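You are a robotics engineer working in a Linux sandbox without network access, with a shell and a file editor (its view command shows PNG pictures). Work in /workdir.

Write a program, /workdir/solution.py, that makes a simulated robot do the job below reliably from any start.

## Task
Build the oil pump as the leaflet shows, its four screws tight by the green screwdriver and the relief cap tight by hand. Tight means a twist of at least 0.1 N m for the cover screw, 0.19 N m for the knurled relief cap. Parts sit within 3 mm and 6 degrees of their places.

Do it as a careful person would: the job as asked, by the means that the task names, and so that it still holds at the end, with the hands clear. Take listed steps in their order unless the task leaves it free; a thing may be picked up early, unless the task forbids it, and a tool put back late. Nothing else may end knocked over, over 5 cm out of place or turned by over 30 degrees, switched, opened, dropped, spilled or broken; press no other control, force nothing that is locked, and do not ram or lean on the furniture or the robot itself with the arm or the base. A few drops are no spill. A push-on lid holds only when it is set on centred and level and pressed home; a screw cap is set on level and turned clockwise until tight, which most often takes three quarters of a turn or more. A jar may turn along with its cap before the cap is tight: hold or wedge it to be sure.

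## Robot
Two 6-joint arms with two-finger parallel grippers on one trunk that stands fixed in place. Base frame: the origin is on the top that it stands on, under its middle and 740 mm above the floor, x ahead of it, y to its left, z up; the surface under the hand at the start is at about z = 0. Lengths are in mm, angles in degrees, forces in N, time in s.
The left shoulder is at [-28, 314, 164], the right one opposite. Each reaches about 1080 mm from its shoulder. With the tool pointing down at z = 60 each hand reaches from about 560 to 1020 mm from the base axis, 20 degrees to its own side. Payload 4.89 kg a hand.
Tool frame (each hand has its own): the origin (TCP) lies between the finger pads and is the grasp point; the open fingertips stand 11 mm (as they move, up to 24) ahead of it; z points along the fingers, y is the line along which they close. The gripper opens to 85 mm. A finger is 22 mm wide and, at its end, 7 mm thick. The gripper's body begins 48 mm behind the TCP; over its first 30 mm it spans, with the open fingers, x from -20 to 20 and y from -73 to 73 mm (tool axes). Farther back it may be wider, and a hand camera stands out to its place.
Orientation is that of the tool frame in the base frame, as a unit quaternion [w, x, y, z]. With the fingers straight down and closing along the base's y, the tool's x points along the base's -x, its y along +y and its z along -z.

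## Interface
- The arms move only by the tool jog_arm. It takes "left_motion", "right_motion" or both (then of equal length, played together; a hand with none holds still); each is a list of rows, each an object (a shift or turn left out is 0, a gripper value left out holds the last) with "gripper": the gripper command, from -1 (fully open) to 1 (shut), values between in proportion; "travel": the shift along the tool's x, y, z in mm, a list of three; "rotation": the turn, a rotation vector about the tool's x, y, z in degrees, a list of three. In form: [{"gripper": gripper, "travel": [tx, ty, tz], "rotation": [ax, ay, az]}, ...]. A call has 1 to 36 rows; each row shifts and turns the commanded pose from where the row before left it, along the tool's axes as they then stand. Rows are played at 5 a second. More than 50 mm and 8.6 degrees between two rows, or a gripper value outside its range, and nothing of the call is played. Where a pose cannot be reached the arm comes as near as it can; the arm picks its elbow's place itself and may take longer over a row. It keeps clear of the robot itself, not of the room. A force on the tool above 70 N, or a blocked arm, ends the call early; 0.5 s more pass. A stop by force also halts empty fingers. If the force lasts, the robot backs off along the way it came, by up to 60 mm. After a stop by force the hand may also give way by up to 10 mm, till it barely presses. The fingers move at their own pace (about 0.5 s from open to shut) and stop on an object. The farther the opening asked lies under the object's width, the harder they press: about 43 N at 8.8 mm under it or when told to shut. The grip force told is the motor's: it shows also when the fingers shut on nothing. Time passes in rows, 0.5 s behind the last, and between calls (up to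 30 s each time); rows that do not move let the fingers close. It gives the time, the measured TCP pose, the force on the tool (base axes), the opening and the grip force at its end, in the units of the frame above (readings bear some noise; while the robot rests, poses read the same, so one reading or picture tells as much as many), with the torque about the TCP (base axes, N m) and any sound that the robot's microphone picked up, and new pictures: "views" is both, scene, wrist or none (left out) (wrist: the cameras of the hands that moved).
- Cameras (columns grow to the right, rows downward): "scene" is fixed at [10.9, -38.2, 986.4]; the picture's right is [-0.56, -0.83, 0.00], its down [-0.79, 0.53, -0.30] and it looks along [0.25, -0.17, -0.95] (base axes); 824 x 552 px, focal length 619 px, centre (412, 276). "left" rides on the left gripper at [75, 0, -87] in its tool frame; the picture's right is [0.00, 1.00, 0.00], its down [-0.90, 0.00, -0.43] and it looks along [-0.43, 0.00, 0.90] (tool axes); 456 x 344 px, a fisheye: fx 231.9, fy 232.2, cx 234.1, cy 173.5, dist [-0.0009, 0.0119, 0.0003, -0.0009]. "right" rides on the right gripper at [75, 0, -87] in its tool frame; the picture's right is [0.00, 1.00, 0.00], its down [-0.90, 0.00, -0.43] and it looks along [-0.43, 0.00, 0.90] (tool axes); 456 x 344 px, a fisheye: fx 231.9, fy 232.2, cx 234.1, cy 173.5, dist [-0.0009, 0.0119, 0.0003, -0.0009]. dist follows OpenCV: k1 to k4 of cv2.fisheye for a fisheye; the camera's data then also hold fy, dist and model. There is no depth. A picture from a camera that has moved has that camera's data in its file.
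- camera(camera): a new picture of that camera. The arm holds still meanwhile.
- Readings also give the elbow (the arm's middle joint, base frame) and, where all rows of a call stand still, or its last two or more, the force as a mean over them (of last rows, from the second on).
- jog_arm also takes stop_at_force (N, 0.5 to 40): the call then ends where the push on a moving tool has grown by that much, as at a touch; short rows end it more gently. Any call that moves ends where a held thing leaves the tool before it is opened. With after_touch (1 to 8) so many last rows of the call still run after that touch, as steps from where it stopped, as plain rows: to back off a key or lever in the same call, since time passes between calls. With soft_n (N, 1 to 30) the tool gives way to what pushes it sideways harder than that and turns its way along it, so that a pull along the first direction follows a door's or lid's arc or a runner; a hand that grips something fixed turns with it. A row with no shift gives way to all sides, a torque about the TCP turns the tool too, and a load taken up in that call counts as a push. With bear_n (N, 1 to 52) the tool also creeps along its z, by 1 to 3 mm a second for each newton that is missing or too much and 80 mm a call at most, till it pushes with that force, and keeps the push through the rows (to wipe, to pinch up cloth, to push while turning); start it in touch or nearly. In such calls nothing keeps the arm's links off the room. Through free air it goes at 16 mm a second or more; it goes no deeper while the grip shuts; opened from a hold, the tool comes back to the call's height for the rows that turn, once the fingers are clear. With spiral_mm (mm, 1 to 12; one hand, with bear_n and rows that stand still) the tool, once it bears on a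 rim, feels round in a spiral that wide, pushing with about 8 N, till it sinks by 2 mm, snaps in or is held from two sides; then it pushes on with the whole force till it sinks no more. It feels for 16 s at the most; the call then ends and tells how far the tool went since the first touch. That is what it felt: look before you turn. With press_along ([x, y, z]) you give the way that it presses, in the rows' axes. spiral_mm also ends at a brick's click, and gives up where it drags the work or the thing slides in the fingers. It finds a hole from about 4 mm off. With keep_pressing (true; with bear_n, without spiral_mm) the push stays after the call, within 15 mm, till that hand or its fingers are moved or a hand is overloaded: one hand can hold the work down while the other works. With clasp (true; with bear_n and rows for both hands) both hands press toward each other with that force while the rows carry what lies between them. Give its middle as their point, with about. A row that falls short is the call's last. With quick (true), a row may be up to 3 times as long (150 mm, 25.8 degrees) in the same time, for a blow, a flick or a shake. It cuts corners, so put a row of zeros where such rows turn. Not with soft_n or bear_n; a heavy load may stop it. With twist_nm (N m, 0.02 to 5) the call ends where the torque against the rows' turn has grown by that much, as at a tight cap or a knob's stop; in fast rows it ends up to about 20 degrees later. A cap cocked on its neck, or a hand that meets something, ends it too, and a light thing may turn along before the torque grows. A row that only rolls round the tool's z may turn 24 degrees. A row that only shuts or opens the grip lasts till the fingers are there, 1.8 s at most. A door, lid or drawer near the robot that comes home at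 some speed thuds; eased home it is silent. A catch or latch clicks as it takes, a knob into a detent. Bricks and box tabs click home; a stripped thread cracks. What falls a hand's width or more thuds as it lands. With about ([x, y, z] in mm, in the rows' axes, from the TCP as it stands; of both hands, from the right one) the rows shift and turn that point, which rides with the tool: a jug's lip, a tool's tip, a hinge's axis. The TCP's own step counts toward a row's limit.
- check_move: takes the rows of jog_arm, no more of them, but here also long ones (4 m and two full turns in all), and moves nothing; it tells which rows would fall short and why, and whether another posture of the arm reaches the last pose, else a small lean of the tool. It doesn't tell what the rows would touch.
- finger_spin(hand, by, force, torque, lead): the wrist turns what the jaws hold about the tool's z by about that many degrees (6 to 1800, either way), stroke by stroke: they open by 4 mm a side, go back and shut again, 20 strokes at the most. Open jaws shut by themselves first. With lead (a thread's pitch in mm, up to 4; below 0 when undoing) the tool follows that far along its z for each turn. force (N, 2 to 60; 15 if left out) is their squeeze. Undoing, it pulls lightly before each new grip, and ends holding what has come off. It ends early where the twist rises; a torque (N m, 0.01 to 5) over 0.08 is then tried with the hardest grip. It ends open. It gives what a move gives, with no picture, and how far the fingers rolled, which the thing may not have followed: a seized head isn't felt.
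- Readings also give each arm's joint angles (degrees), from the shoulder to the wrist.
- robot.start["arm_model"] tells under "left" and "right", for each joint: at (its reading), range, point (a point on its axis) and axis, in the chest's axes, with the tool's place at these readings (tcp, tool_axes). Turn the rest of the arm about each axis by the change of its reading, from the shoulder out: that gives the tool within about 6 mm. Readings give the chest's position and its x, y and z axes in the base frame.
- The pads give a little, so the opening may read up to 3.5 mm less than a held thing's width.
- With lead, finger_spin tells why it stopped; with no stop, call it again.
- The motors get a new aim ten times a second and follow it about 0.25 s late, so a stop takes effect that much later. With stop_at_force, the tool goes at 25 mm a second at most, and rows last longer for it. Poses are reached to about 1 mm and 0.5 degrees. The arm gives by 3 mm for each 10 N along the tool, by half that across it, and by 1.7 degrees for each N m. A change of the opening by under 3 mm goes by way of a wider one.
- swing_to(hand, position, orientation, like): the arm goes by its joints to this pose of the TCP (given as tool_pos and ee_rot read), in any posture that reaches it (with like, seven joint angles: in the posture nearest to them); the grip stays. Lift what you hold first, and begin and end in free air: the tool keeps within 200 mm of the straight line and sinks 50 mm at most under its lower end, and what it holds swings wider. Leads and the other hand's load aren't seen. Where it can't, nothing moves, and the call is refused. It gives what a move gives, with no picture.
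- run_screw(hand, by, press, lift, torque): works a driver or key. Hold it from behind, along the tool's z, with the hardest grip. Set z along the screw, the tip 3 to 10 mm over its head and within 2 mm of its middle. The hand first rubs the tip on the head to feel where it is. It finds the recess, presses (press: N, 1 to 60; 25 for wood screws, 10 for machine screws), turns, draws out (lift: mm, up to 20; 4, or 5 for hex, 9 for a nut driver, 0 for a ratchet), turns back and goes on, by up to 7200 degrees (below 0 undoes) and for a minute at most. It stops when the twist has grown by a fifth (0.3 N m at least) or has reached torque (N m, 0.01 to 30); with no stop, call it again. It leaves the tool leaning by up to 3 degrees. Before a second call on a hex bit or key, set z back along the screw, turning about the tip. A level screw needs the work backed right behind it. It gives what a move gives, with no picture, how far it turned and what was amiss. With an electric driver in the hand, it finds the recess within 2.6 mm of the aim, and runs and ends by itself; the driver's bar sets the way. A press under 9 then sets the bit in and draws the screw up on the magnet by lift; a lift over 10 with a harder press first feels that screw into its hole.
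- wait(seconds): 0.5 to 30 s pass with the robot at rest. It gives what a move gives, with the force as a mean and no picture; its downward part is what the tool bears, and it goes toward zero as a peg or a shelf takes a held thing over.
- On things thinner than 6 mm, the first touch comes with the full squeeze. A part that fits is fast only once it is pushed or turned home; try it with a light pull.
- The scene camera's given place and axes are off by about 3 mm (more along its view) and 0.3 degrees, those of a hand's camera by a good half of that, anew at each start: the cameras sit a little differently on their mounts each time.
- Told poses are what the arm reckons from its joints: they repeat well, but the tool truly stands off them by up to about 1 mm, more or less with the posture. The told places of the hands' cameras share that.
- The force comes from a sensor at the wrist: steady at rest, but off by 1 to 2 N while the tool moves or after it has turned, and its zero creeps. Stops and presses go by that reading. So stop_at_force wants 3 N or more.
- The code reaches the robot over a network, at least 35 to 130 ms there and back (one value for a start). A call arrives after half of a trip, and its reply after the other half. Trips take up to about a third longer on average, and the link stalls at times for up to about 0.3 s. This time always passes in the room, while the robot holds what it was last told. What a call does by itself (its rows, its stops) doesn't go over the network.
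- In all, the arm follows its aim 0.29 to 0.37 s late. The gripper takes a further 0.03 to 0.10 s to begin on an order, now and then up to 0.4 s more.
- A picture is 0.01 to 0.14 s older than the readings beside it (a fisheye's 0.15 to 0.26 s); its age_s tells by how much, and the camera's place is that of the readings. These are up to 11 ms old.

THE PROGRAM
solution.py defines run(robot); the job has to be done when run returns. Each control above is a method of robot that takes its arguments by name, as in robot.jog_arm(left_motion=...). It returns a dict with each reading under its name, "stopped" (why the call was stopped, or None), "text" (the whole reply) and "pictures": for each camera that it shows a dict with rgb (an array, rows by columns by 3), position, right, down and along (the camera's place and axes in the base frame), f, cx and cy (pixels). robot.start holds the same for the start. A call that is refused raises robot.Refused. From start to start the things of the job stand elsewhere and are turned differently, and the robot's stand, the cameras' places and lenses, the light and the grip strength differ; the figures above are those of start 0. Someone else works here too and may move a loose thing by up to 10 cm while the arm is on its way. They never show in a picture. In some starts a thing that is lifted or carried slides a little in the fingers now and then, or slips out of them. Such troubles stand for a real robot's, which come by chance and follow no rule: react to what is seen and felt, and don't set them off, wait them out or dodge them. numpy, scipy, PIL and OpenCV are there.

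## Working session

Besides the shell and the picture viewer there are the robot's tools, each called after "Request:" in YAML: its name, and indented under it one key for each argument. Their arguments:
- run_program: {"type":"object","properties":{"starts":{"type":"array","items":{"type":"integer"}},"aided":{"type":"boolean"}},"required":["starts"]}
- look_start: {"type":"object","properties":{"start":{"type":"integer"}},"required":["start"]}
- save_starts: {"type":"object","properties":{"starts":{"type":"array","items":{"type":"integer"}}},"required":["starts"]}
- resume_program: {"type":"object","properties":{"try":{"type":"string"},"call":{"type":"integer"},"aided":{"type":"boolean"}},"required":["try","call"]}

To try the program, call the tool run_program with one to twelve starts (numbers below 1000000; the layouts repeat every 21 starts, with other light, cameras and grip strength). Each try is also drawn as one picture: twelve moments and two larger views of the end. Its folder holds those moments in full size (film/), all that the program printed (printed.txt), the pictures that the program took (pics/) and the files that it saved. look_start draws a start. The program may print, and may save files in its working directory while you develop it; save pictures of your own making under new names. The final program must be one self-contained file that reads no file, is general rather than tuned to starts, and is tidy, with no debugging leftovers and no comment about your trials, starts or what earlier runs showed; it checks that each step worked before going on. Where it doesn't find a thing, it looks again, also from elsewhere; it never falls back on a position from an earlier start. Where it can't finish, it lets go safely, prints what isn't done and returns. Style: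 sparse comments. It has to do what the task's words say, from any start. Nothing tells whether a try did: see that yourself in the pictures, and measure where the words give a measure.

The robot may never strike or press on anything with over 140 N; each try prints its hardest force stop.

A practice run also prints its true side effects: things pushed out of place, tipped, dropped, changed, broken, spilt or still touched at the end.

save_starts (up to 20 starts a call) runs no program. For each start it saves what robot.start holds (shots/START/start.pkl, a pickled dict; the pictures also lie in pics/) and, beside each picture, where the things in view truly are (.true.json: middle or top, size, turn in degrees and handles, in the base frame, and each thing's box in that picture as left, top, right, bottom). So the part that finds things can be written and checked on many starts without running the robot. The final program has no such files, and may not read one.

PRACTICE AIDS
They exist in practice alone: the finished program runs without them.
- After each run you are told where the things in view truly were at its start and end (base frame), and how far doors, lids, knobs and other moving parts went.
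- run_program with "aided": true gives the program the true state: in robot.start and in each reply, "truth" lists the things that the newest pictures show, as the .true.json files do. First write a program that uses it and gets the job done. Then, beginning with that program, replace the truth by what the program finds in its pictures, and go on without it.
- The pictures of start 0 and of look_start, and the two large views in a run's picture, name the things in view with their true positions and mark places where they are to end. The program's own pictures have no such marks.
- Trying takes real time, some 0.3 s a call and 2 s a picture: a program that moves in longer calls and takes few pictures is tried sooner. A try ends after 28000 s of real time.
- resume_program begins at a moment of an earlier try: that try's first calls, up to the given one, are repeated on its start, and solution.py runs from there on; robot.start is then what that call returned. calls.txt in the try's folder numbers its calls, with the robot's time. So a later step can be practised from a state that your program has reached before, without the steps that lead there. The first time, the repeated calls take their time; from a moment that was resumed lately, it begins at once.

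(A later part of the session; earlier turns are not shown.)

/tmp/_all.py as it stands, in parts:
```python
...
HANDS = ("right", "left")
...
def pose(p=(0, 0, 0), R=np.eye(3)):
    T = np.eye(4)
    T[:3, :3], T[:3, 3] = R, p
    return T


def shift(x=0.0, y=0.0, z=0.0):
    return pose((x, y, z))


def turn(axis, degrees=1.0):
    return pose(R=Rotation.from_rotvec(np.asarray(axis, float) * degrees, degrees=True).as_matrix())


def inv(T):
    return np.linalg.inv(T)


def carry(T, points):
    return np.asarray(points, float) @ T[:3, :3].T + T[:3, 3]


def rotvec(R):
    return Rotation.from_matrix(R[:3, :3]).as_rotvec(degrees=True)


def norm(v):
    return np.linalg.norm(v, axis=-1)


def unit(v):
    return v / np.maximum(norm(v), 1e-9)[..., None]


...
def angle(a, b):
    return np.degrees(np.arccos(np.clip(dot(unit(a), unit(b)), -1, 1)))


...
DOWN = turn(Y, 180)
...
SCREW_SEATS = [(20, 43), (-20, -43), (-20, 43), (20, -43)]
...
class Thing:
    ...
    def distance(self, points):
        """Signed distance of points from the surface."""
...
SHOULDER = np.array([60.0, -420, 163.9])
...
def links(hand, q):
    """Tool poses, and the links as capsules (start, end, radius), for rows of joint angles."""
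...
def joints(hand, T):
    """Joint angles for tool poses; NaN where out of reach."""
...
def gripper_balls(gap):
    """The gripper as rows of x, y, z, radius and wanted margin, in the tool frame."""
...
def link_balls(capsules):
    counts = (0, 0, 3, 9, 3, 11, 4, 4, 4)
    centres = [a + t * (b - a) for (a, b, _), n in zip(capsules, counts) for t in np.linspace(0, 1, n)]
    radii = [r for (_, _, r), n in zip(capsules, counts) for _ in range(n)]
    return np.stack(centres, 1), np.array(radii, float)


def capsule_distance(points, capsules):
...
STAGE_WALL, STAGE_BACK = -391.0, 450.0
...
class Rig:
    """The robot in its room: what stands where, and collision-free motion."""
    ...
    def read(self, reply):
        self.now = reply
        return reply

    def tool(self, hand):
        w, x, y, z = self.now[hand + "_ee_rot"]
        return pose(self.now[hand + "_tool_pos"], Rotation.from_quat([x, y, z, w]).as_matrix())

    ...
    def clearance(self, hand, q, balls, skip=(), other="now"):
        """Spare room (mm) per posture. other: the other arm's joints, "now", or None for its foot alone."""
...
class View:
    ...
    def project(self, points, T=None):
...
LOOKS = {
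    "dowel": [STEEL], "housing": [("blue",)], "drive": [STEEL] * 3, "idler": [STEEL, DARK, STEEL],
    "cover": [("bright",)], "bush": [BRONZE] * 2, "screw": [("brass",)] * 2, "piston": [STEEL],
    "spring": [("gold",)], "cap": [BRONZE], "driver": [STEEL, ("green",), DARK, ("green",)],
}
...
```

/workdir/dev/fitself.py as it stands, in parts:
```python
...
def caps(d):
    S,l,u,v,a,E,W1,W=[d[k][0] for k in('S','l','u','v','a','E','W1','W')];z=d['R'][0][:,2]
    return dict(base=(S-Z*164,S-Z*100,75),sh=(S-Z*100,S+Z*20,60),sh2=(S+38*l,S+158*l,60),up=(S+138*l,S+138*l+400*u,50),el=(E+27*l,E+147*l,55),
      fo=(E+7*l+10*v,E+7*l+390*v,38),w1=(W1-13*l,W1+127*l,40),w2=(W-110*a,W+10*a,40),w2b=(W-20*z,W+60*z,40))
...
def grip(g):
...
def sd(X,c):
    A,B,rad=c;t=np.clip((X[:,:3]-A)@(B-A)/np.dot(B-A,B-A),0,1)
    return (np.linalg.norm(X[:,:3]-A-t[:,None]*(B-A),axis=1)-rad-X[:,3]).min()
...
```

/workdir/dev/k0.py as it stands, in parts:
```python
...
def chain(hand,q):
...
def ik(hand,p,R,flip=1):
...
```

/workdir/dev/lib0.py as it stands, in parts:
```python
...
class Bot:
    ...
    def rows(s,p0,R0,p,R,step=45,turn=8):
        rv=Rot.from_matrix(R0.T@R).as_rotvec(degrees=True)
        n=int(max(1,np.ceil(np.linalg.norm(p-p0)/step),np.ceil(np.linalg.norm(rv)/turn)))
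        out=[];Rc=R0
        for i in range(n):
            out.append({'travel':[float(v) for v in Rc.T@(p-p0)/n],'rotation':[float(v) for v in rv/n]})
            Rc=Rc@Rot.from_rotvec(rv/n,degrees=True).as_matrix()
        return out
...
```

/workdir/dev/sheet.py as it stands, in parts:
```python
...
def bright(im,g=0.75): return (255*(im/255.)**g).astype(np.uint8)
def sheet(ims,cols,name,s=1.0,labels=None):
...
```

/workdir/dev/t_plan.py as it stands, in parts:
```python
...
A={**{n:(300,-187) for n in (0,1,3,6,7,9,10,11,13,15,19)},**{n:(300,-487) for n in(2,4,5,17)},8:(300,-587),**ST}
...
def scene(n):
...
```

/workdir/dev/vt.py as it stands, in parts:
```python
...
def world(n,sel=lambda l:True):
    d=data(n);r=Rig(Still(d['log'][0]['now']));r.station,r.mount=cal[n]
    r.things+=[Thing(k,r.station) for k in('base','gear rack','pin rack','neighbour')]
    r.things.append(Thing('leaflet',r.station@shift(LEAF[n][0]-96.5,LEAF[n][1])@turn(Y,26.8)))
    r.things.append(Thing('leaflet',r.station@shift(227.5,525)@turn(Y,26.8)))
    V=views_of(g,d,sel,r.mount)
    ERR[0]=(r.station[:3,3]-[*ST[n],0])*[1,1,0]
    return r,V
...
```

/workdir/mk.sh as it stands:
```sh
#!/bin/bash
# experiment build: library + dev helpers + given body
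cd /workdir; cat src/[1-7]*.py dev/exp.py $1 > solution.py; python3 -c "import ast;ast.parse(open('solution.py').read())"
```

```bash
cd /workdir && export OMP_NUM_THREADS=1 && cat > /tmp/t2.py <<'E'
import sys;sys.path.insert(0,'/workdir/dev')
from t_plan import *
for n in (0,2,8,12,14,16,18):
    r=scene(n);print(n,A[n])
    r.things=[t for t in r.things if t.kind not in LOOKS]
    S=np.array([turn(Z,a) for a in range(0,360,30)])
    for xy,z,w in [(s,255,32) for s in SCREW_SEATS]+[((0,-92),82,40)]:
        for h in HANDS:
            P=r.station@shift(*xy,z)@S@DOWN
            q=joints(h,P);c=r.clearance(h,q,gripper_balls(w),(),None)
            if c.max()>-99: print('  ',xy,h,c.round(),q[c.argmax()].round())
E
python3 /tmp/t2.py; grep -n "run_screw\|finger_spin" runs/*/calls.txt | head -20
```

```text
0 (300, -187)
   (20, 43) right [ 63.  63.  63.  63.  63.  63.  63. -99.  63.  63.  63.  63.] [ 26. -18. 118. 100.  90.  -4.]
   (20, 43) left [ 83.  83.  82.  82. -99.  83.  83.  83.  71.  70.  83.  83.] [  53.   17.   84.  101.   90. -157.]
   (-20, -43) right [67. 67. 67. 67. 67. 67. 67. 67. 67. 67. 67. 67.] [ 13. -33. 127.  93.  90. -17.]
   (-20, -43) left [ 83.  83.  82.  82. -99.  83.  83.  83.  69.  74.  83.  83.] [60. 26. 72. 97. 90. 60.]
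   (-20, 43) right [ 41.  41.  41.  41.  41.  41.  41. -99.  41.  41.  41.  41.] [ 29. -22. 121.  99.  90.  29.]
   (-20, 43) left [ 83.  83.  82.  82. -99.  83.  83.  83.  70.  72.  83.  83.] [ 56.  14.  87. 102.  90.  -4.]
   (20, -43) right [81. 81. 68. 76. 81. 81. 81. 81. 81. 81. 81. 81.] [ 12. -28. 124.  96.  90.  12.]
   (20, -43) left [ 83.  83.  82.  82. -99.  83.  83.  83.  69.  72.  83.  83.] [  57.   28.   69.   96.   90. -123.]
   (0, -92) right [ 13.  13.  13.  13.  13.  13. -99.  13.  13.  13.  13.  13.] [  2. -24. 150. 125.  90. -28.]
   (0, -92) left [ 13.  13.  13.  13. -99.  13.  13.  13.  13.  13.  13.  13.] [ 61.  40.  75. 115.  90. -89.]
2 (300, -487)
   (20, 43) right [ 71.  70.  83.  83.  83. -99.  82.  82.  83.  83.  83.  83.] [ -36.  -39.  129.   90.   90. -156.]
   (-20, -43) right [ 29.  29.  29.  29. -99.  29.  29.  29.  29.  29.  29.  29.] [-60. -42. 130.  87.  90. 120.]
   (-20, 43) right [39. 39. 39. 39. 39. 39. 39. 39. 39. 39. 39. 39.] [-43. -47. 131.  83.  90. 137.]
   (20, -43) right [ 61.  61.  61.  61. -99.  61.  61.  61.  61.  61.  61.  61.] [-51. -35. 127.  92.  90. 129.]
   (0, -92) right [ 13.  13.  13.  13. -99.  13.  13.  13.  13.  13.  13.  13.] [-61. -22. 149. 127.  90. 119.]
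8 (300, -587)
   (20, 43) right [ 68.  80.  83.  83. -99.  83.  83.  83.  83.  83.  83.  78.] [-53. -34. 127.  93.  90.  67.]
   (-20, -43) right [72. 83. 83. 83. 83. 82. 82. 83. 83. 83. 83. 70.] [ -70.  -31.  125.   95.   90. -160.]
   (-20, 43) right [ 41.  41.  41.  41. -99.  41.  41.  41.  41.  41.  41.  41.] [-61. -41. 129.  88.  90. -91.]
   (20, -43) right [ 69.  83.  83.  83. -99.  82.  82.  83.  83.  83.  83.  72.] [-63. -25. 123.  97.  90. -93.]
   (0, -92) right [13. 13. 13. 13. 13. 13. 13. 13. 13. 13. 13. 13.] [-69.  -9. 141. 131.  90. -69.]
12 (300, -387)
   (20, 43) right [83. 69. 74. 83. 83. 83. 83. 82. 82. 83. 83. 83.] [-13. -37. 128.  91.  90. -13.]
   (20, 43) left [ 32.  32.  32.  32. -99.  32.  32.  32.  32.  32.  32.  32.] [62. 46. 38. 84. 90. 62.]
   (-20, -43) right [57. 57. 57. 57. 57. 57. 57. 57. 57. 57. 57. 57.] [-40. -48. 131.  83.  90. -70.]
   (-20, 43) right [83. 68. 75. 83. 83. 83. 83. 82. 83. 83. 83. 83.] [ -16.  -45.  130.   85.   90. -106.]
   (-20, 43) left [ 29.  29.  29.  29. -99.  29.  29.  29.  29.  29.  29.  29.] [64. 43. 43. 86. 90. 64.]
   (20, -43) right [ 72.  69.  83.  83.  83. -99.  82.  82.  83.  83.  83.  83.] [ -33.  -39.  129.   89.   90. -123.]
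   (0, -92) right [13. 13. 13. 13. 13. 13. 13. 13. 13. 13. 13. 13.] [-47. -33. 153. 120.  90. 133.]
14 (250, -587)
   (20, 43) right [ 38.  38.  38.  38. -99.  38.  38.  38.  38.  38.  38.  38.] [-64. -43. 130.  87.  90. -64.]
   (-20, -43) right [78. 83. 83. 83. 83. 83. 83. 83. 83. 83. 79. 68.] [ -81.  -37.  128.   91.   90. -111.]
   (-20, 43) right [19. 19. 19. 19. 19. 19. 19. 19. 19. 19. 19. 19.] [-76. -50. 131.  81.  90. 164.]
   (20, -43) right [73. 83. 83. 83. 83. 82. 82. 83. 83. 83. 83. 69.] [-72. -32. 126.  94.  90.  18.]
   (0, -92) right [13. 13. 13. 13. 13. 13. 13. 13. 13. 13. 13. 13.] [ -78.  -15.  145.  130.   90. -168.]
16 (250, -487)
   (20, 43) right [25. 25. 25. 25. 25. 25. 25. 25. 25. 25. 25. 25.] [-46. -50. 131.  81.  90. 134.]
   (-20, -43) right [12. 12. 12. 12. 12. 12. 12. 12. 12. 12. 12. 12.] [ -74.  -52.  131.   80.   90. -164.]
   (-20, 43) right [-49. -49. -49. -49. -99. -49. -49. -49. -49. -49. -49. -49.] [-59. -60. 132.  72.  90. 151.]
   (20, -43) right [ 25.  25.  25.  25. -99.  25.  25.  25.  25.  25.  25.  25.] [-62. -44. 130.  86.  90. -92.]
   (0, -92) right [13. 13. 13. 13. 13. 13. 13. 13. 13. 13. 13. 13.] [ -73.  -33.  153.  120.   90. -133.]
18 (250, -437)
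   (20, 43) right [ 73.  69.  83.  83.  83. -99.  82.  82.  83.  83.  83.  83.] [ -32.  -50.  131.   81.   90. -122.]
   (20, 43) left [ -2.  -2.  -2.  -2. -99.  -2.  -2.  -2.  -2.  -2.  -2.  -2.] [66. 55. 22. 77. 90. 66.]
   (-20, -43) right [-22. -22. -22. -22. -99. -22. -22. -22. -22. -22. -22. -22.] [ -67.  -57.  132.   75.   90. -157.]
   (-20, 43) right [39. 38. 38. 39. 44. 46. 39. 38. 38. 39. 44. 46.] [-42. -60. 132.  73.  90. 168.]
   (-20, 43) left [-10. -10. -10. -10. -99. -10. -10. -10. -10. -10. -10. -10.] [69. 52. 27. 79. 90. 69.]
   (20, -43) right [ -1.  -1.  -1.  -1. -99.  -1.  -1.  -1.  -1.  -1.  -1.  -1.] [-54. -48. 131.  83.  90. 126.]
runs/017_start13/calls.txt:262:262 429.5 s finger_spin
runs/017_start13/calls.txt:264:264 468.6 s finger_spin
runs/017_start13/calls.txt:266:266 481.6 s finger_spin
runs/017_start13/calls.txt:268:268 494.8 s finger_spin
runs/019_start13/calls.txt:241:241 424.8 s run_screw
runs/019_start13/calls.txt:243:243 470.2 s run_screw
runs/019_start13/calls.txt:245:245 503.2 s run_screw
runs/019_start13/calls.txt:250:250 572.0 s run_screw
runs/019_start13/calls.txt:252:252 617.4 s run_screw
runs/019_start13/calls.txt:254:254 660.5 s run_screw
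runs/019_start13/calls.txt:259:259 724.3 s run_screw
runs/019_start13/calls.txt:264:264 794.9 s run_screw
```

```bash
cd /workdir && export OMP_NUM_THREADS=1 && cat > /tmp/t2.py <<'E'
import sys;sys.path.insert(0,'/workdir/dev')
from t_plan import *
r=scene(16)
for j in r.robot.start['arm_model']['right']['joints'] if 'joints' in r.robot.start['arm_model']['right'] else [r.robot.start['arm_model']['right']]: print(j)
for n,xy in ((16,(-20,43)),(16,(-20,-43)),(18,(-20,-43)),(18,(20,-43))):
    r=scene(n)
    P=r.station@shift(*xy,255)@DOWN
    q=joints('right',P);T,caps=links('right',q);arm,rad=link_balls(caps)
    print(n,xy,q,P[:3,3])
    for t in r.things:
        d=t.distance(arm)-rad
        if d.min()<20: print('  ',t.kind,d.min().round(),d.argmin(),arm[0,d.argmin()])
    p=carry(inv(r.station),arm)
    print('   wall',(p[...,1]-STAGE_WALL-rad).min())
    b=gripper_balls(32);grip=carry(T[0],b[:,:3])[None]
    print('   grip-self',(capsule_distance(grip,caps[:4]+caps[5:6])-b[:,3]).min(),'wrist-self',[(capsule_distance(arm[:,-12:],caps[k:k+1])-rad[-12:]).min().round() for k in range(4)])
E
python3 /tmp/t2.py; cat dev/fitself.py | head -40
```

```text
{'at': [-47.0, -33.9, 0.0, 119.98, 86.09, 90.04, -47.04], 'range': [[-170.0, 170.0], [-95.0, 112.0], [0.0, 0.0], [2.0, 164.0], [-66.0, 273.0], [-170.0, 170.0], [-175.0, 175.0]], 'point': [[60.0, -420.0, 0.0], [160.9, -325.9, 0.0], [160.9, -325.9, 0.0], [-96.6, -241.8, 352.8], [170.2, -527.9, 379.6], [263.0, -441.3, 379.6], [331.2, -514.5, 279.6]], 'axis': [[0.0, 0.0, 1.0], [0.7314, 0.682, 0.0], [0.0, 0.0, 0.0], [0.7314, 0.682, 0.0], [-0.7314, -0.682, 0.0], [-0.682, 0.7314, -0.0003], [-0.0004, -0.0007, -1.0]], 'slides': [False, False, False, False, False, False, False], 'tcp': [331.1, -514.6, 137.6], 'tool_axes': [[-1.0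, -0.0006, 0.0004], [-0.0006, 1.0, -0.0007], [-0.0004, -0.0007, -1.0]]}
16 (-20, 43) [[-59.3 -59.6 132.1  72.5  90.  -59.3]] [ 230. -444.  255.]
   trunk -45.0 14 [ -0.4 -29.8 379.1]
   wall 384.39776417760896
   grip-self 46.416275399248946 wrist-self [np.float64(268.0), np.float64(182.0), np.float64(166.0), np.float64(174.0)]
16 (-20, -43) [[-74.3 -51.8 131.5  79.7  90.  -74.3]] [ 230. -530.  255.]
   trunk 16.0 12 [ -4.1 -91.2 426.9]
   wall 297.3711523512077
   grip-self 83.62219285105807 wrist-self [np.float64(282.0), np.float64(201.0), np.float64(187.0), np.float64(195.0)]
18 (-20, -43) [[-67.5 -57.3 132.   74.7  90.  -67.5]] [ 230. -480.  255.]
   trunk -18.0 13 [  3.3 -56.4 393.7]
   wall 297.76433524701315
   grip-self 56.82631168065885 wrist-self [np.float64(272.0), np.float64(187.0), np.float64(171.0), np.float64(180.0)]
18 (20, -43) [[-53.8 -48.1 130.9  82.8  90.  -53.8]] [ 270. -480.  255.]
   trunk 3.0 14 [ -8.3 -77.9 447.6]
   wall 298.93126428806937
   grip-self 96.37447526974384 wrist-self [np.float64(291.0), np.float64(212.0), np.float64(198.0), np.float64(199.0)]
import re,collections
exec(open('dev/lib0.py').read());exec(open('dev/k0.py').read())
r=pickle.load(open('runs/006_start2/chk.pkl','rb'))
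def caps(d):
    S,l,u,v,a,E,W1,W=[d[k][0] for k in('S','l','u','v','a','E','W1','W')];z=d['R'][0][:,2]
    return dict(base=(S-Z*164,S-Z*100,75),sh=(S-Z*100,S+Z*20,60),sh2=(S+38*l,S+158*l,60),up=(S+138*l,S+138*l+400*u,50),el=(E+27*l,E+147*l,55),
      fo=(E+7*l+10*v,E+7*l+390*v,38),w1=(W1-13*l,W1+127*l,40),w2=(W-110*a,W+10*a,40),w2b=(W-20*z,W+60*z,40))
def tip(g): return 11+np.sqrt(57.15**2-(g/2-5.4)**2)-43.5
def grip(g):
    t=tip(g);P={}
    box=lambda xs,ys,zs:np.array([[x,y,z,0] for x in xs for y in ys for z in zs],float)
    P['pad']=box((-11,11),(-g/2-7.5,g/2+7.5),(t,t-37))
    P['fol']=box((-14,14),(-g/2-32,g/2+32),(t-48,))
    k=60+g/85*8;P['kn']=box((-15,15),(-k-5,k+5),(-68-g/85*22,))
    P['body']=np.array([[0,0,z,40] for z in(-95,-120,-145,-170)],float)
    P['box']=box((-53,),(-20,20),(-80,-125))
    P['cam']=np.array([[x,y,z,0] for x,z in((66,-92),(85,-82),(102,-108),(82,-119)) for y in(-15,15)],float)
    return P
def sd(X,c):
    A,B,rad=c;t=np.clip((X[:,:3]-A)@(B-A)/np.dot(B-A,B-A),0,1)
    return (np.linalg.norm(X[:,:3]-A-t[:,None]*(B-A),axis=1)-rad-X[:,3]).min()
out=collections.defaultdict(list)
for x in r:
    m=re.search(r'row 2 \(row 2: the arm would meet (.*?); short by ([\d.]+) mm and ([\d.]+)',x['text'])
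    if not m: continue
    dv=x['p']-x['p0'];p=x['p']-dv/np.linalg.norm(dv)*float(m[2]);h=x['h'];o='left' if h=='right' else 'right'
    d=chain(h,ik(h,p,x['R']));C=caps(d);O=caps(chain(o,x['q'][o]))
    G={k:np.c_[v[:,:3]@x['R'].T+p,v[:,3]] for k,v in grip(x['gap'][h]).items()}
    seg=lambda c:np.c_[np.linspace(c[0],c[1],25),np.full(25,c[2])]
    T=dict(pole=(Z*0,Z*900,15),plate=(np.array([-50,0,97.]),np.array([50,0,97.]),26),disc=(Z*0,Z*1,55))
    L=[]
    for k,X in list(G.items())+[(k,seg(C[k])) for k in('w1','w2','w2b','fo','el','up')]:
        for n,c in list({'o'+a:b for a,b in O.items()}.items())+list(T.items())+([(n,C[n]) for n in('base','sh','sh2','up')] if k not in('fo','el','up') else [])+([('fo',C['fo'])] if k in G else []):
            L.append((sd(X,c),k,n))
    L.sort();out[(h,m[1],L[0][1],L[0][2])].append(round(L[0][0]))
for k in sorted(out):print(k,sorted(out[k]))
```

Request:
look_start:
  start: 16

```text
time: 0.0
left_tool_pos: [466.4, -89.0, 330.5]
left_ee_rot: [0.0, 0.0, 1.0, 0.0]
left_wrist_force: [0.0, 0.0, 0.0]
left_ft_torque: [0.0, 0.0, 0.0]
left_finger_gap: 85.3
left_gripper_force: 0.1
left_joint angles: [39.6, 20.1, 0.0, 68.6, 88.6, 90.0, 39.5]
left_elbow: [168.2, 322.1, 562.8]
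right_tool_pos: [331.4, -514.4, 301.5]
right_ee_rot: [0.0, -0.001, 1.0, 0.0]
right_wrist_force: [0.0, 0.0, 0.0]
right_ft_torque: [0.0, 0.0, 0.0]
right_finger_gap: 85.3
right_gripper_force: 0.1
right_joint angles: [-47.0, -33.9, 0.0, 120.0, 86.1, 90.0, -47.0]
right_elbow: [-96.0, -241.9, 516.9]
chest position: [-0.0, 0.1, 164.0]
chest axes: [[1.0, 0.0004, 0.0], [-0.0004, 1.0, 0.0], [0.0, 0.0, 1.0]]
pictures: runs/022_start16/pics/000_scene.png, runs/022_start16/pics/000_right.png, runs/022_start16/pics/000_left.png
```

View /workdir/runs/022_start16/pics/000_scene.png

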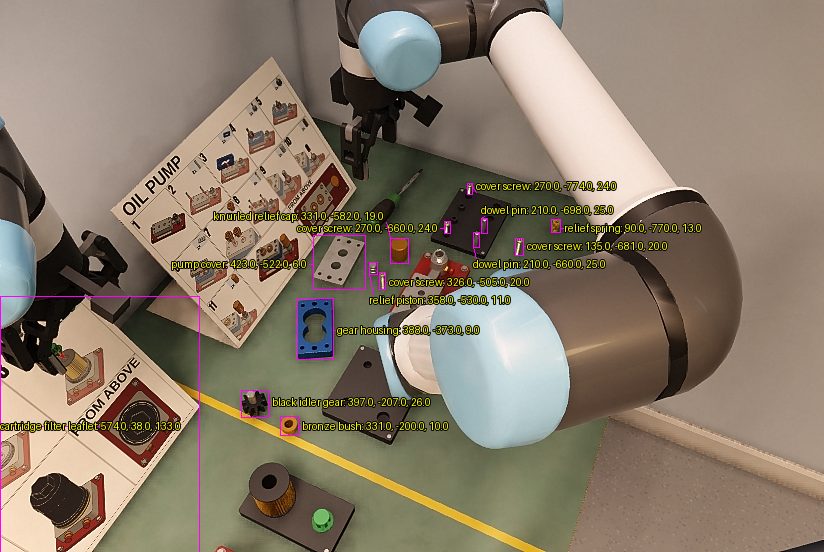

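```bash
cd /workdir && ls runs | tail -3
```

```text
021_start19
021_start4
022_start16
```

```bash
cd /workdir && cat > exps/e4.py <<'E'
def run(robot):
    r=Rig(robot);h='right'
    def check(T):
        A=r.tool(h);B=shift(z=60)@T;rows=[]
        for a,b in((A,B),(B,T)):
            s=inv(a)@b;rows.append({'travel':s[:3,3].tolist(),'rotation':rotvec(s).tolist()})
        o=robot.check_move(right_motion=rows);return o['text'].replace('\n',' | ')[:420]
    for tip in([230,-444,64],[230,-480,64],[270,-480,64],[230,-530,64]):
        out=unit((np.array(tip)-SHOULDER)*[1,1,0])
        for lean in(0,2,3,4,5):
            T=pose(tip)@turn(np.cross(Z,out),lean)@shift(z=191)@DOWN
            q=joints(h,T);arm,rad=link_balls(links(h,q)[1])
            print(tip,lean,q.round(),(r.things[0].distance(arm)-rad).min().round(),check(T))
    try:
        o=robot.swing_to(hand=h,position=[230,-444,255],orientation=[0,0,1,0]);print(o['text'])
    except robot.Refused as e: print('refused',e)
E
./mk.sh exps/e4.py
```

```text
(no output)
```

Request:
run_program:
  starts: [16]
  aided: true

```text
start 16: the program ran to its end; ended at 4 s after 21 calls; force stops 0; side effects: none; picture: runs/023_start16/film.png
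truly, at the start (base frame, mm): dowel pin middle [210.0, -660.0, 25.0], turned -90.0 degrees; dowel pin middle [210.0, -698.0, 25.0], turned -90.0 degrees; gear housing middle [388.0, -373.0, 9.0], turned -60.0 degrees; long-shafted drive gear middle [231.0, -408.0, 25.0], turned -174.0 degrees; black idler gear middle [397.0, -207.0, 26.0], turned -149.0 degrees; pump cover middle [423.0, -522.0, 6.0], turned -84.0 degrees; bronze bush middle [331.0, -200.0, 10.0], turned 174.0 degrees; bronze bush middle [179.0, -550.0, 10.0], turned -36.0 degrees; relief piston middle [358.0, -530.0, 11.0], turned -169.0 degrees; relief spring middle [90.0, -770.0, 13.0], turned -164.0 degrees; cover screw middle [270.0, -660.0, 24.0], turned -90.0 degrees; cover screw middle [326.0, -505.0, 20.0], turned 95.0 degrees; cover screw middle [135.0, -681.0, 20.0], turned -16.0 degrees; cover screw middle [270.0, -774.0, 24.0], turned -90.0 degrees; knurled relief cap middle [331.0, -582.0, 19.0], turned 23.0 degrees; cartridge filter leaflet middle [574.0, 38.0, 133.0], turned -90.0 degrees
truly, at the end (base frame, mm): dowel pin middle [210.0, -660.0, 25.0], turned -90.0 degrees; dowel pin middle [210.0, -698.0, 25.0], turned -90.0 degrees; gear housing middle [388.0, -373.0, 9.0], turned -60.0 degrees; long-shafted drive gear middle [231.0, -408.0, 25.0], turned -174.0 degrees; black idler gear middle [397.0, -207.0, 26.0], turned -149.0 degrees; pump cover middle [423.0, -522.0, 6.0], turned -84.0 degrees; bronze bush middle [331.0, -200.0, 10.0], turned 174.0 degrees; bronze bush middle [179.0, -550.0, 10.0], turned -36.0 degrees; relief piston middle [358.0, -530.0, 11.0], turned -169.0 degrees; relief spring middle [90.0, -770.0, 13.0], turned -164.0 degrees; cover screw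 middle [270.0, -660.0, 24.0], turned -90.0 degrees; cover screw middle [326.0, -505.0, 20.0], turned 95.0 degrees; cover screw middle [135.0, -681.0, 20.0], turned -16.0 degrees; cover screw middle [270.0, -774.0, 24.0], turned -90.0 degrees; knurled relief cap middle [331.0, -582.0, 19.0], turned 23.0 degrees; cartridge filter leaflet middle [574.0, 38.0, 133.0], turned -90.0 degrees
230, -444, 64] 0 [[-59. -60. 132.  72.  90. -59.]] -45.0 every row is in reach
[230, -444, 64] 2 [[-54. -56. 132.  75.  91. -54.]] -17.0 every row is in reach
[230, -444, 64] 3 [[-52. -54. 131.  75.  92. -52.]] -4.0 every row is in reach
[230, -444, 64] 4 [[-50. -52. 131.  76.  93. -50.]] 8.0 every row is in reach
[230, -444, 64] 5 [[-48. -50. 130.  77.  93. -48.]] 19.0 every row is in reach
[230, -480, 64] 0 [[-67. -57. 132.  75.  90. -67.]] -18.0 right hand would fall short: row 2 (row 2: the arm would meet the robot's body; short by 59.0 mm and 0.0 degrees; no clear posture reaches the last pose from here; it does with the tool turned by [-15.0, 0.0, 0.0] degrees about the base axes)
[230, -480, 64] 2 [[-63. -53. 131.  76.  91. -63.]] -15.0 every row is in reach
[230, -480, 64] 3 [[-61. -52. 131.  77.  92. -61.]] -12.0 every row is in reach
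[230, -480, 64] 4 [[-59. -50. 131.  78.  93. -59.]] -6.0 every row is in reach
[230, -480, 64] 5 [[-57. -48. 130.  78.  93. -57.]] 1.0 every row is in reach
[270, -480, 64] 0 [[-54. -48. 131.  83.  90. -54.]] 3.0 every row is in reach
[270, -480, 64] 2 [[-51. -45. 130.  83.  91. -51.]] 21.0 every row is in reach
[270, -480, 64] 3 [[-50. -43. 129.  84.  92. -50.]] 29.0 every row is in reach
[270, -480, 64] 4 [[-49. -42. 129.  84.  92. -48.]] 38.0 every row is in reach
[270, -480, 64] 5 [[-47. -40. 128.  84.  93. -47.]] 45.0 every row is in reach
[230, -530, 64] 0 [[-74. -52. 131.  80.  90. -74.]] 16.0 every row is in reach
[230, -530, 64] 2 [[-71. -48. 131.  81.  91. -71.]] 25.0 every row is in reach
[230, -530, 64] 3 [[-69. -47. 130.  81.  92. -69.]] 31.0 every row is in reach
[230, -530, 64] 4 [[-68. -45. 130.  81.  92. -68.]] 38.0 every row is in reach
[230, -530, 64] 5 [[-67. -43. 129.  82.  93. -67.]] 46.0 every row is in reach
time: 3.6
left_tool_pos: [466.3, -89.0, 330.5]
left_ee_rot: [0.0, 0.0, 1.0, 0.0]
left_wrist_force: [-0.1, 0.3, 0.1]
left_ft_torque: [-0.07, -0.02, 0.03]
left_finger_gap: 85.3
left_gripper_force: 0.2
left_joint angles: [39.5, 20.0, 0.0, 68.6, 88.6, 90.0, 39.5]
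left_elbow: [168.2, 322.1, 562.8]
right_tool_pos: [230.4, -444.0, 255.2]
right_ee_rot: [0.001, -0.001, 1.0, -0.001]
right_wrist_force: [0.8, -0.4, 0.6]
right_ft_torque: [0.06, 0.12, 0.01]
right_finger_gap: 85.3
right_gripper_force: 0.0
right_joint angles: [-59.3, -59.6, 0.0, 132.1, 72.6, 90.0, -59.3]
right_elbow: [-121.1, -100.9, 379.0]
chest position: [-0.0, 0.1, 164.0]
chest axes: [[1.0, 0.0, 0.0], [0.0, 1.0, 0.0], [0.0, 0.0, 1.0]]
```

```bash
cd /workdir && export OMP_NUM_THREADS=1 && python3 dev/fitself.py | grep -i "body\|pole\|plate\|disc"; cat > /tmp/t3.py <<'E'
import sys;sys.path.insert(0,'/workdir/dev')
from vt import *
ims=[]
for n in (0,19,12):
    r,V=world(n)
    sc=[]
    for v in V:
        a=angle(np.array([0,0,150.])-v.eye,v.T[:3,2]);sc.append(a+0.02*norm(v.eye))
    for i in np.argsort(sc)[:3]:
        v=V[i];im=bright(v.raw).copy()
        for z in range(0,900,50):
            u=v.project(np.array([0,0,z*1.]))
            if angle(np.array([0,0,z])-v.eye,v.T[:3,2])<80: cv2.circle(im,(int(u[0]),int(u[1])),2,(255,0,255),-1)
        ims.append(im)
sheet(ims,3,'a',1)
E
python3 /tmp/t3.py
```

```text
('left', 'the other arm', 'el', 'pole') [7, 19, 24, 54]
('left', "the robot's body", 'body', 'plate') [-14, -3, -2]
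('left', "the robot's body", 'body', 'pole') [-16]
('left', "the robot's body", 'cam', 'pole') [-10, -8, -6, -6, -2]
('left', "the robot's body", 'fol', 'plate') [-21, -13, -9]
('left', "the robot's body", 'fol', 'pole') [-5]
('left', "the robot's body", 'kn', 'plate') [-12, -11]
('left', "the robot's body", 'kn', 'pole') [-14]
('left', "the robot's body", 'pad', 'plate') [-23, -21, -20, -20, -20, -19, -19, -14, -11, -7, -2]
('left', "the robot's body", 'w2', 'pole') [-41, -35, -27, -26, -21, -20, -19, 2]
('right', "the robot's body", 'box', 'sh2') [13, 20, 24, 26, 27, 27, 28, 28, 29]
('right', "the robot's body", 'cam', 'sh') [23]
('right', "the robot's body", 'cam', 'sh2') [6, 7, 9, 12, 14, 15, 19, 20, 21, 21, 22, 22, 23, 24, 25, 25, 25, 25, 27, 27, 27, 29, 29, 29, 30, 37]
('right', "the robot's body", 'el', 'pole') [-61, -60, -56, -56, -54, -54, -53, -51, -48, -46, -45, -43, -42, -39, -39, -38, -37, -35, -34, -33, -32, -31, -22, -21, -20, -19, -18, -16, -14, -9, -8, -8, -5, -5, -3, -3, -2, -1, -1, 0, 0, 1, 2, 2, 4, 6, 6, 7, 8, 11, 15, 15, 16, 16, 20, 20, 31]
('right', "the robot's body", 'fol', 'sh2') [8, 9, 10, 11, 12, 14, 17, 18, 18, 22, 23, 23, 23, 23, 23, 23, 24, 24, 24, 24, 25, 25, 26, 27, 27, 27, 27, 28, 28, 28, 29, 29, 29, 29, 31]
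('right', "the robot's body", 'kn', 'sh2') [22, 25, 27, 29, 29, 29, 30, 32, 32]
('right', "the robot's body", 'pad', 'sh') [25]
('right', "the robot's body", 'pad', 'sh2') [9, 9, 14, 14, 15, 15, 16, 18, 19, 25, 26, 26, 27, 27, 28, 29, 31]
('right', "the robot's body", 'up', 'pole') [-56]
('right', "the robot's body", 'w1', 'sh') [39]
```

View /workdir/v/a.png

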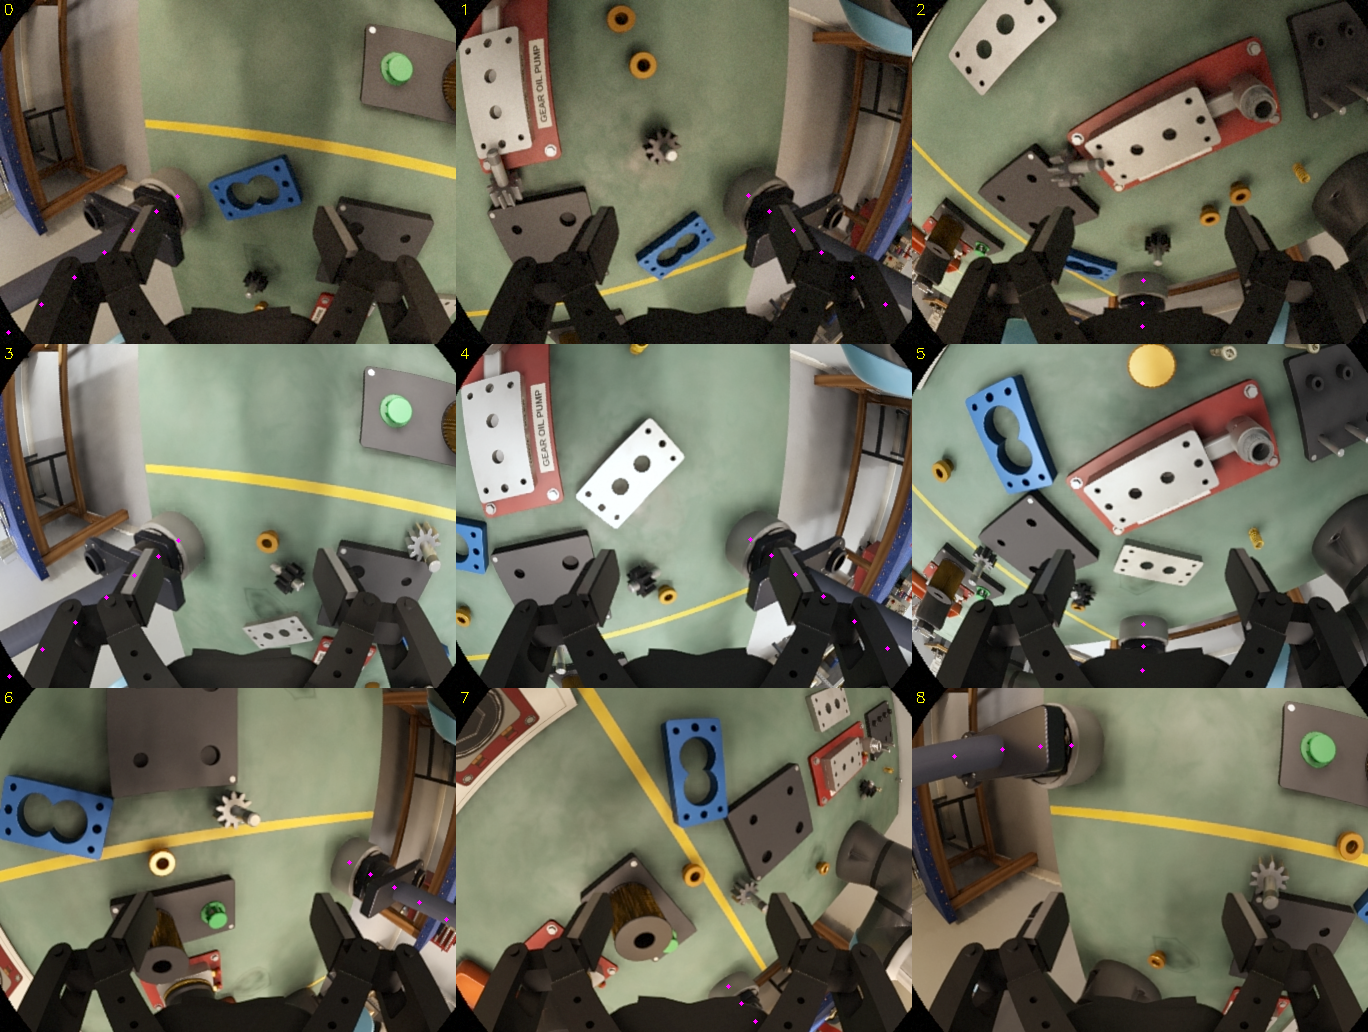

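```bash
cd /workdir && export OMP_NUM_THREADS=1 && cat > /tmp/t4.py <<'E'
src=open('/workdir/dev/fitself.py').read().split("out=collections")[0]
exec(src)
from scipy.optimize import least_squares
D=[]
for x in r:
    m=re.search(r'row 2 \(row 2: the arm would meet (.*?); short by ([\d.]+) mm and ([\d.]+)',x['text'])
    if not m or 'body' not in m[1]: continue
    dv=x['p']-x['p0'];p=x['p']-dv/np.linalg.norm(dv)*float(m[2]);h=x['h']
    d=chain(h,ik(h,p,x['R']));C=caps(d)
    G={k:np.c_[v[:,:3]@x['R'].T+p,v[:,3]] for k,v in grip(x['gap'][h]).items()}
    seg=lambda c:np.c_[np.linspace(c[0],c[1],25),np.full(25,c[2])]
    own=min(sd(X,C[n]) for X in G.values() for n in('base','sh','sh2','up'))
    if own<40: continue
    D.append((h,np.vstack(list(G.values())),np.vstack([seg(C[k]) for k in('w1','w2','w2b','fo','el','up')]),C['el'],p))
def res(v,show=False):
    c=(np.array([v[0],v[1],100.]),np.array([v[2],v[3],600.]),v[4]);o=[]
    for h,G,A,el,p in D:
        if h=='right': o.append(sd(A,c))
        if show: print(h,round(sd(G,c)),round(sd(A,c)),el[0].round(),el[1].round(),p.round())
    return np.array(o)
for x2 in(-100,-200,0):
    s=least_squares(res,[0,0,x2,0,30],loss='soft_l1',f_scale=3);print(s.x.round(1),np.sort(res(s.x)).round())
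res(s.x,True)
E
python3 /tmp/t4.py | cut -c1-500 | head -120
```

```text
[-195.   291.5 -131.7   -7.5  132.4] [-0. -0. -0.  0.]
[-163.2  306.6 -134.4  -13.1  129.6] [-0.  0.  0.  0.]
[-232.7  271.6 -128.    -2.2  134.4] [-0. -0. -0.  0.]
right 473 0 [-88. -88. 386.] [ 18. -31. 386.] [ 314. -437.  199.]
right 431 0 [-103.  -75.  353.] [  2. -16. 353.] [ 282. -436.  235.]
right 523 0 [-111. -177.  468.] [-20. -99. 468.] [ 385. -430.  129.]
right 473 0 [-201. -238.  447.] [-141. -134.  447.] [ 276. -414.   89.]
left 108 16 [ 33. 415. 589.] [-81. 378. 589.] [ 58. -16. 118.]
left 126 17 [ 43. 382. 588.] [-71. 347. 588.] [ 59. -36.  99.]
left 118 15 [ 39. 397. 589.] [-74. 358. 589.] [ 66. -10.  87.]
left 98 16 [ 27. 434. 588.] [-87. 396. 588.] [ 55.   4. 116.]
left 142 14 [ 50. 370. 587.] [-63. 328. 587.] [ 78. -19.  65.]
left 163 14 [ 59. 345. 583.] [-54. 303. 583.] [ 83. -30.  47.]
left 144 15 [ 49. 371. 587.] [-64. 331. 587.] [ 76. -20.  67.]
left 120 14 [ 36. 408. 589.] [-77. 366. 589.] [65. 20. 66.]
left 113 16 [ 37. 403. 589.] [-77. 366. 589.] [55. -2. 83.]
left 119 17 [ 41. 390. 588.] [-73. 354. 588.] [ 54. -11.  78.]
left 122 14 [ 47. 378. 588.] [-65. 336. 588.] [ 88. -32.  92.]
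left 68 -11 [ 31. 427. 589.] [-86. 401. 589.] [ 20. -30. 159.]
left 83 9 [ 39. 391. 588.] [-78. 363. 588.] [ 29. -36. 111.]
left 108 16 [ 34. 413. 589.] [-81. 377. 589.] [ 56. -11. 109.]
left 56 -6 [ 19. 470. 585.] [-97. 440. 585.] [ 24.  21. 141.]
left 114 13 [ 40. 398. 589.] [-72. 354. 589.] [78.  9. 69.]
left 32 -2 [ 19. 469. 585.] [-97. 437. 585.] [ 32.  12. 155.]
left 125 14 [ 35. 409. 589.] [-77. 366. 589.] [74.  7. 82.]
left 77 3 [ 26. 441. 588.] [-89. 409. 588.] [ 37.  -7. 142.]
left 30 -2 [ 15. 481. 583.] [-101.  448.  583.] [ 37.  12. 178.]
left 85 14 [ 25. 436. 588.] [-87. 394. 588.] [ 79. -14. 150.]
left 73 9 [ 16. 470. 584.] [-99. 434. 584.] [ 51.   6. 172.]
left 132 15 [ 43. 386. 588.] [-71. 348. 588.] [ 69. -22.  87.]
left 91 15 [ 33. 416. 589.] [-80. 376. 589.] [ 75. -23. 132.]
left 101 15 [ 25. 438. 588.] [-88. 398. 588.] [ 60.  15. 106.]
left 137 13 [ 42. 394. 589.] [-69. 348. 589.] [81. 21. 52.]
left 69 8 [ 14. 476. 584.] [-100.  440.  584.] [ 40.  34. 130.]
left 102 13 [ 15. 460. 586.] [-96. 416. 586.] [ 75.  16. 140.]
left 126 15 [ 47. 377. 587.] [-67. 337. 587.] [ 72. -19.  73.]
left 169 15 [ 64. 327. 580.] [-49. 287. 580.] [ 80. -35.  33.]
left 159 16 [ 58. 340. 582.] [-55. 302. 582.] [ 73. -41.  52.]
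left 176 14 [ 66. 326. 579.] [-46. 284. 579.] [ 88. -34.  31.]
left 52 5 [ 26. 443. 588.] [-90. 411. 588.] [ 38.  -1. 136.]
left 70 -5 [ 28. 436. 588.] [-88. 406. 588.] [ 38. -37. 193.]
left 125 15 [ 56. 349. 584.] [-58. 310. 584.] [ 70. -22.  44.]
```

```bash
cd /workdir && export OMP_NUM_THREADS=1 && cat > /tmp/t4.py <<'E'
src=open('/workdir/dev/fitself.py').read().split("out=collections")[0]
exec(src)
from scipy.optimize import least_squares
D=[]
for x in r:
    m=re.search(r'row 2 \(row 2: the arm would meet (.*?); short by ([\d.]+) mm and ([\d.]+)',x['text'])
    if not m or 'body' not in m[1] or x['h']!='right': continue
    dv=x['p']-x['p0'];p=x['p']-dv/np.linalg.norm(dv)*float(m[2]);h=x['h']
    d=chain(h,ik(h,p,x['R']));C=caps(d)
    G={k:np.c_[v[:,:3]@x['R'].T+p,v[:,3]] for k,v in grip(x['gap'][h]).items()}
    seg=lambda c:np.c_[np.linspace(c[0],c[1],25),np.full(25,c[2])]
    own=min(sd(X,C[n]) for X in G.values() for n in('base','sh','sh2','up'))
    if np.linalg.norm(C['el'][1][:2])>200: continue
    D.append((own,np.vstack([seg(C[k]) for k in('fo','el','up')]),C['el'],p,np.linalg.norm(dv)-float(m[2])))
def res(v,show=False):
    c=(np.array([v[0],0,100.]),np.array([v[1],0,600.]),v[2]);o=[]
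    for own,A,el,p,went in D:
        if own>32: o.append(sd(A,c))
        if show: print(round(own),round(sd(A,c)),el[0].round(),el[1].round(),p.round(),round(went))
    return np.array(o)
for x2 in(-100,-200,0):
    s=least_squares(res,[0,x2,30],loss='soft_l1',f_scale=3);print(s.x.round(1),np.sort(res(s.x)).round())
res(s.x,True)
E
python3 /tmp/t4.py | cut -c1-300 | head -90
```

```text
[-295.6 -181.    97.6] [-4. -3. -3. -1. -0.  0.  2. 12. 44.]
[-295.6 -181.    97.6] [-4. -3. -3. -1. -0.  0.  2. 12. 44.]
[-295.6 -181.    97.6] [-4. -3. -3. -1. -0.  0.  2. 12. 44.]
29 12 [-150. -166.  433.] [-64. -82. 433.] [ 268. -442.  148.] 166
27 -2 [-124. -110.  390.] [-26. -41. 390.] [ 170. -419.  246.] 221
17 -20 [-185. -145.  378.] [-101.  -59.  378.] [ 243. -411.  132.] 196
18 -31 [-189. -119.  334.] [-101.  -36.  334.] [ 250. -434.  182.] 161
27 -11 [-171. -144.  392.] [-85. -60. 392.] [ 245. -418.  213.] 153
28 -16 [-149. -109.  366.] [-55. -35. 366.] [ 270. -419.  217.] 128
25 -6 [-128. -108.  384.] [-30. -38. 384.] [ 239. -441.  220.] 157
19 -15 [-151. -110.  367.] [-57. -36. 367.] [ 270. -409.  181.] 146
24 -7 [-173. -158.  406.] [-90. -72. 406.] [ 255. -422.  176.] 159
21 -2 [-147. -130.  398.] [-54. -53. 398.] [ 173. -449.  224.] 221
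12 -18 [-187. -155.  387.] [-106.  -67.  387.] [ 247. -410.  135.] 192
25 26 [-131. -167.  448.] [-42. -87. 448.] [ 251. -437.  127.] 192
23 -6 [-114.  -87.  364.] [-12. -24. 364.] [ 232. -443.  199.] 171
27 41 [-146. -250.  496.] [ -80. -150.  496.] [ 220. -431.  103.] 231
24 -3 [-105.  -75.  352.] [ -1. -16. 352.] [ 218. -427.  252.] 173
28 45 [-143. -253.  499.] [ -76. -153.  499.] [ 225. -400.  167.] 192
20 -16 [-139.  -99.  361.] [-42. -29. 361.] [ 228. -423.  226.] 166
39 2 [-108.  -38.  250.] [ -1.  17. 250.] [ 257. -441.  223.] 138
19 -18 [-134.  -85.  342.] [-34. -18. 342.] [ 214. -409.  248.] 178
25 -27 [-196. -145.  365.] [-114.  -57.  365.] [ 189. -451.  205.] 210
28 -2 [-177. -188.  431.] [-101.  -96.  431.] [ 268. -419.  152.] 163
11 4 [-172. -195.  441.] [ -96. -102.  441.] [ 237. -411.  131.] 201
16 -29 [-172. -104.  331.] [-80. -27. 331.] [ 219. -401.  189.] 188
27 -47 [-240. -184.  353.] [-173.  -85.  353.] [ 232. -442.  156.] 189
29 -13 [-184. -162.  400.] [-103.  -74.  400.] [ 251. -412.  201.] 153
9 4 [-175. -206.  447.] [-103. -111.  447.] [ 210. -398.  149.] 214
23 -11 [-186. -181.  416.] [-110.  -89.  416.] [ 260. -412.  152.] 170
20 0 [-109.  -96.  382.] [ -6. -33. 382.] [ 215. -428.  230.] 178
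25 -4 [-132. -115.  391.] [-35. -43. 391.] [ 243. -443.  212.] 155
19 -47 [-243. -187.  352.] [-177.  -87.  352.] [ 251. -411.  140.] 185
37 0 [-100.  -70.  347.] [  5. -13. 347.] [ 215. -424.  256.] 175
14 -42 [-222. -152.  338.] [-145.  -60.  338.] [ 232. -405.  181.] 179
25 -2 [-158. -146.  406.] [-70. -64. 406.] [ 255. -433.  145.] 178
28 9 [-129. -133.  416.] [-34. -60. 416.] [ 267. -423.  207.] 135
23 -1 [-170. -171.  421.] [-89. -83. 421.] [ 263. -425.  148.] 170
23 -14 [-175. -141.  384.] [-89. -57. 384.] [ 245. -418.  153.] 181
24 -4 [-118.  -99.  379.] [-18. -33. 379.] [ 236. -444.  220.] 160
18 28 [-169. -256.  483.] [-109. -152.  483.] [ 189. -398.  215.] 209
28 4 [-161. -164.  423.] [-77. -79. 423.] [ 256. -425.   86.] 140
9 -9 [-199. -216.  434.] [-133. -116.  434.] [ 201. -423.  182.] 195
25 2 [-155. -150.  414.] [-67. -68. 414.] [ 259. -437.  169.] 136
17 -20 [-158. -108.  355.] [-64. -32. 355.] [ 229. -416.  195.] 173
19 64 [ -89. -186.  487.] [   5. -112.  487.] [ 282. -411.  159.] 113
12 11 [-168. -209.  456.] [ -94. -115.  456.] [ 269. -412.   83.] 131
26 65 [-113. -233.  505.] [ -34. -143.  505.] [ 261. -414.   97.] 133
22 30 [-148. -221.  478.] [ -74. -127.  478.] [ 282. -425.   91.] 114
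29 1 [-143. -133.  404.] [-51. -56. 404.] [ 214. -443.  166.] 179
24 -18 [-189. -160.  392.] [-108.  -71.  392.] [ 248. -409.  119.] 144
20 -8 [-118.  -90.  366.] [-17. -26. 366.] [ 233. -442.  197.] 170
9 -26 [-201. -164.  382.] [-124.  -72.  382.] [ 215. -448.  166.] 179
23 -6 [-172. -157.  406.] [-88. -71. 406.] [ 256. -423.  173.] 140
28 6 [-170. -196.  444.] [ -94. -104.  444.] [ 269. -418.  106.] 123
27 38 [ -92. -148.  454.] [  7. -81. 454.] [ 318. -419.  102.] 78
24 6 [-155. -160.  424.] [-69. -77. 424.] [ 264. -437.  151.] 127
27 -2 [-180. -198.  437.] [-106. -103.  437.] [ 270. -414.  137.] 120
25 16 [-139. -156.  432.] [-49. -76. 432.] [ 278. -418.  146.] 113
27 10 [-158. -176.  436.] [-75. -89. 436.] [ 269. -434.  138.] 120
16 33 [ -79. -128.  440.] [ 24. -67. 440.] [ 245. -421.  156.] 147
25 -10 [-180. -164.  405.] [-99. -76. 405.] [ 255. -417.  181.] 144
22 86 [ -47. -184.  502.] [  56. -123.  502.] [ 297. -427.  108.] 94
29 12 [-162. -193.  448.] [ -84. -102.  448.] [ 269. -423.   97.] 125
29 19 [-146. -175.  445.] [-61. -91. 445.] [ 270. -441.  113.] 121
9 5 [-196. -241.  454.] [-135. -137.  454.] [ 228. -404.   80.] 170
25 -9 [-158. -131.  388.] [-68. -52. 388.] [ 247. -429.  125.] 142
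23 -53 [-240. -126.  234.] [-162.  -35.  234.] [ 215. -413.  202.] 189
27 0 [-171. -176.  425.] [-91. -87. 425.] [ 256. -416.   79.] 143
20 31 [-149. -227.  481.] [ -77. -132.  481.] [ 286. -439.   77.] 117
21 1 [-99. -62. 332.] [  8.  -6. 332.] [ 220. -436.  188.] 179
23 0 [-133. -121.  398.] [-38. -49. 398.] [ 320. -417.  135.] 71
27 54 [-103. -184.  479.] [ -11. -107.  479.] [ 297. -419.  102.] 97
23 -7 [-179. -173.  415.] [-99. -83. 415.] [ 261. -419.  163.] 133
29 85 [ -91. -232.  515.] [  -6. -147.  515.] [ 262. -416.  133.] 128
15 -11 [-143. -111.  376.] [-47. -38. 376.] [ 241. -436.  157.] 151
6 8 [-149. -154.  423.] [-60. -72. 423.] [ 256. -435.   86.] 141
28 -15 [-179. -147.  387.] [-94. -61. 387.] [ 246. -416.  168.] 172
26 53 [-33. -87. 412.] [ 80. -46. 412.] [ 259. -437.  245.] 133
32 -14 [-125.  -51.  267.] [-22.  10. 267.] [ 238. -424.  234.] 155
24 -14 [-168. -133.  381.] [-80. -52. 381.] [ 244. -422.  153.] 182
24 -4 [-111.  -86.  365.] [ -8. -24. 365.] [ 274. -432.  180.] 141
23 -20 [-156. -107.  355.] [-62. -32. 355.] [ 233. -422.  161.] 186
20 29 [ -72. -108.  421.] [ 34. -52. 421.] [ 267. -420.  213.] 133
29 -19 [-143.  -96.  351.] [-46. -25. 351.] [ 227. -421.  201.] 175
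37 -3 [-104.  -73.  348.] [  0. -14. 348.] [ 256. -427.  238.] 137
31 -20 [-196. -172.  397.] [-119.  -80.  397.] [ 251. -404.  155.] 177
31 -20 [-177. -132.  368.] [-90. -49. 368.] [ 234. -408.  207.] 167
25 4 [-198. -242.  452.] [-139. -138.  452.] [ 210. -422.  112.] 234
24 5 [-152. -152.  419.] [-64. -71. 419.] [ 260. -438.  135.] 181
```

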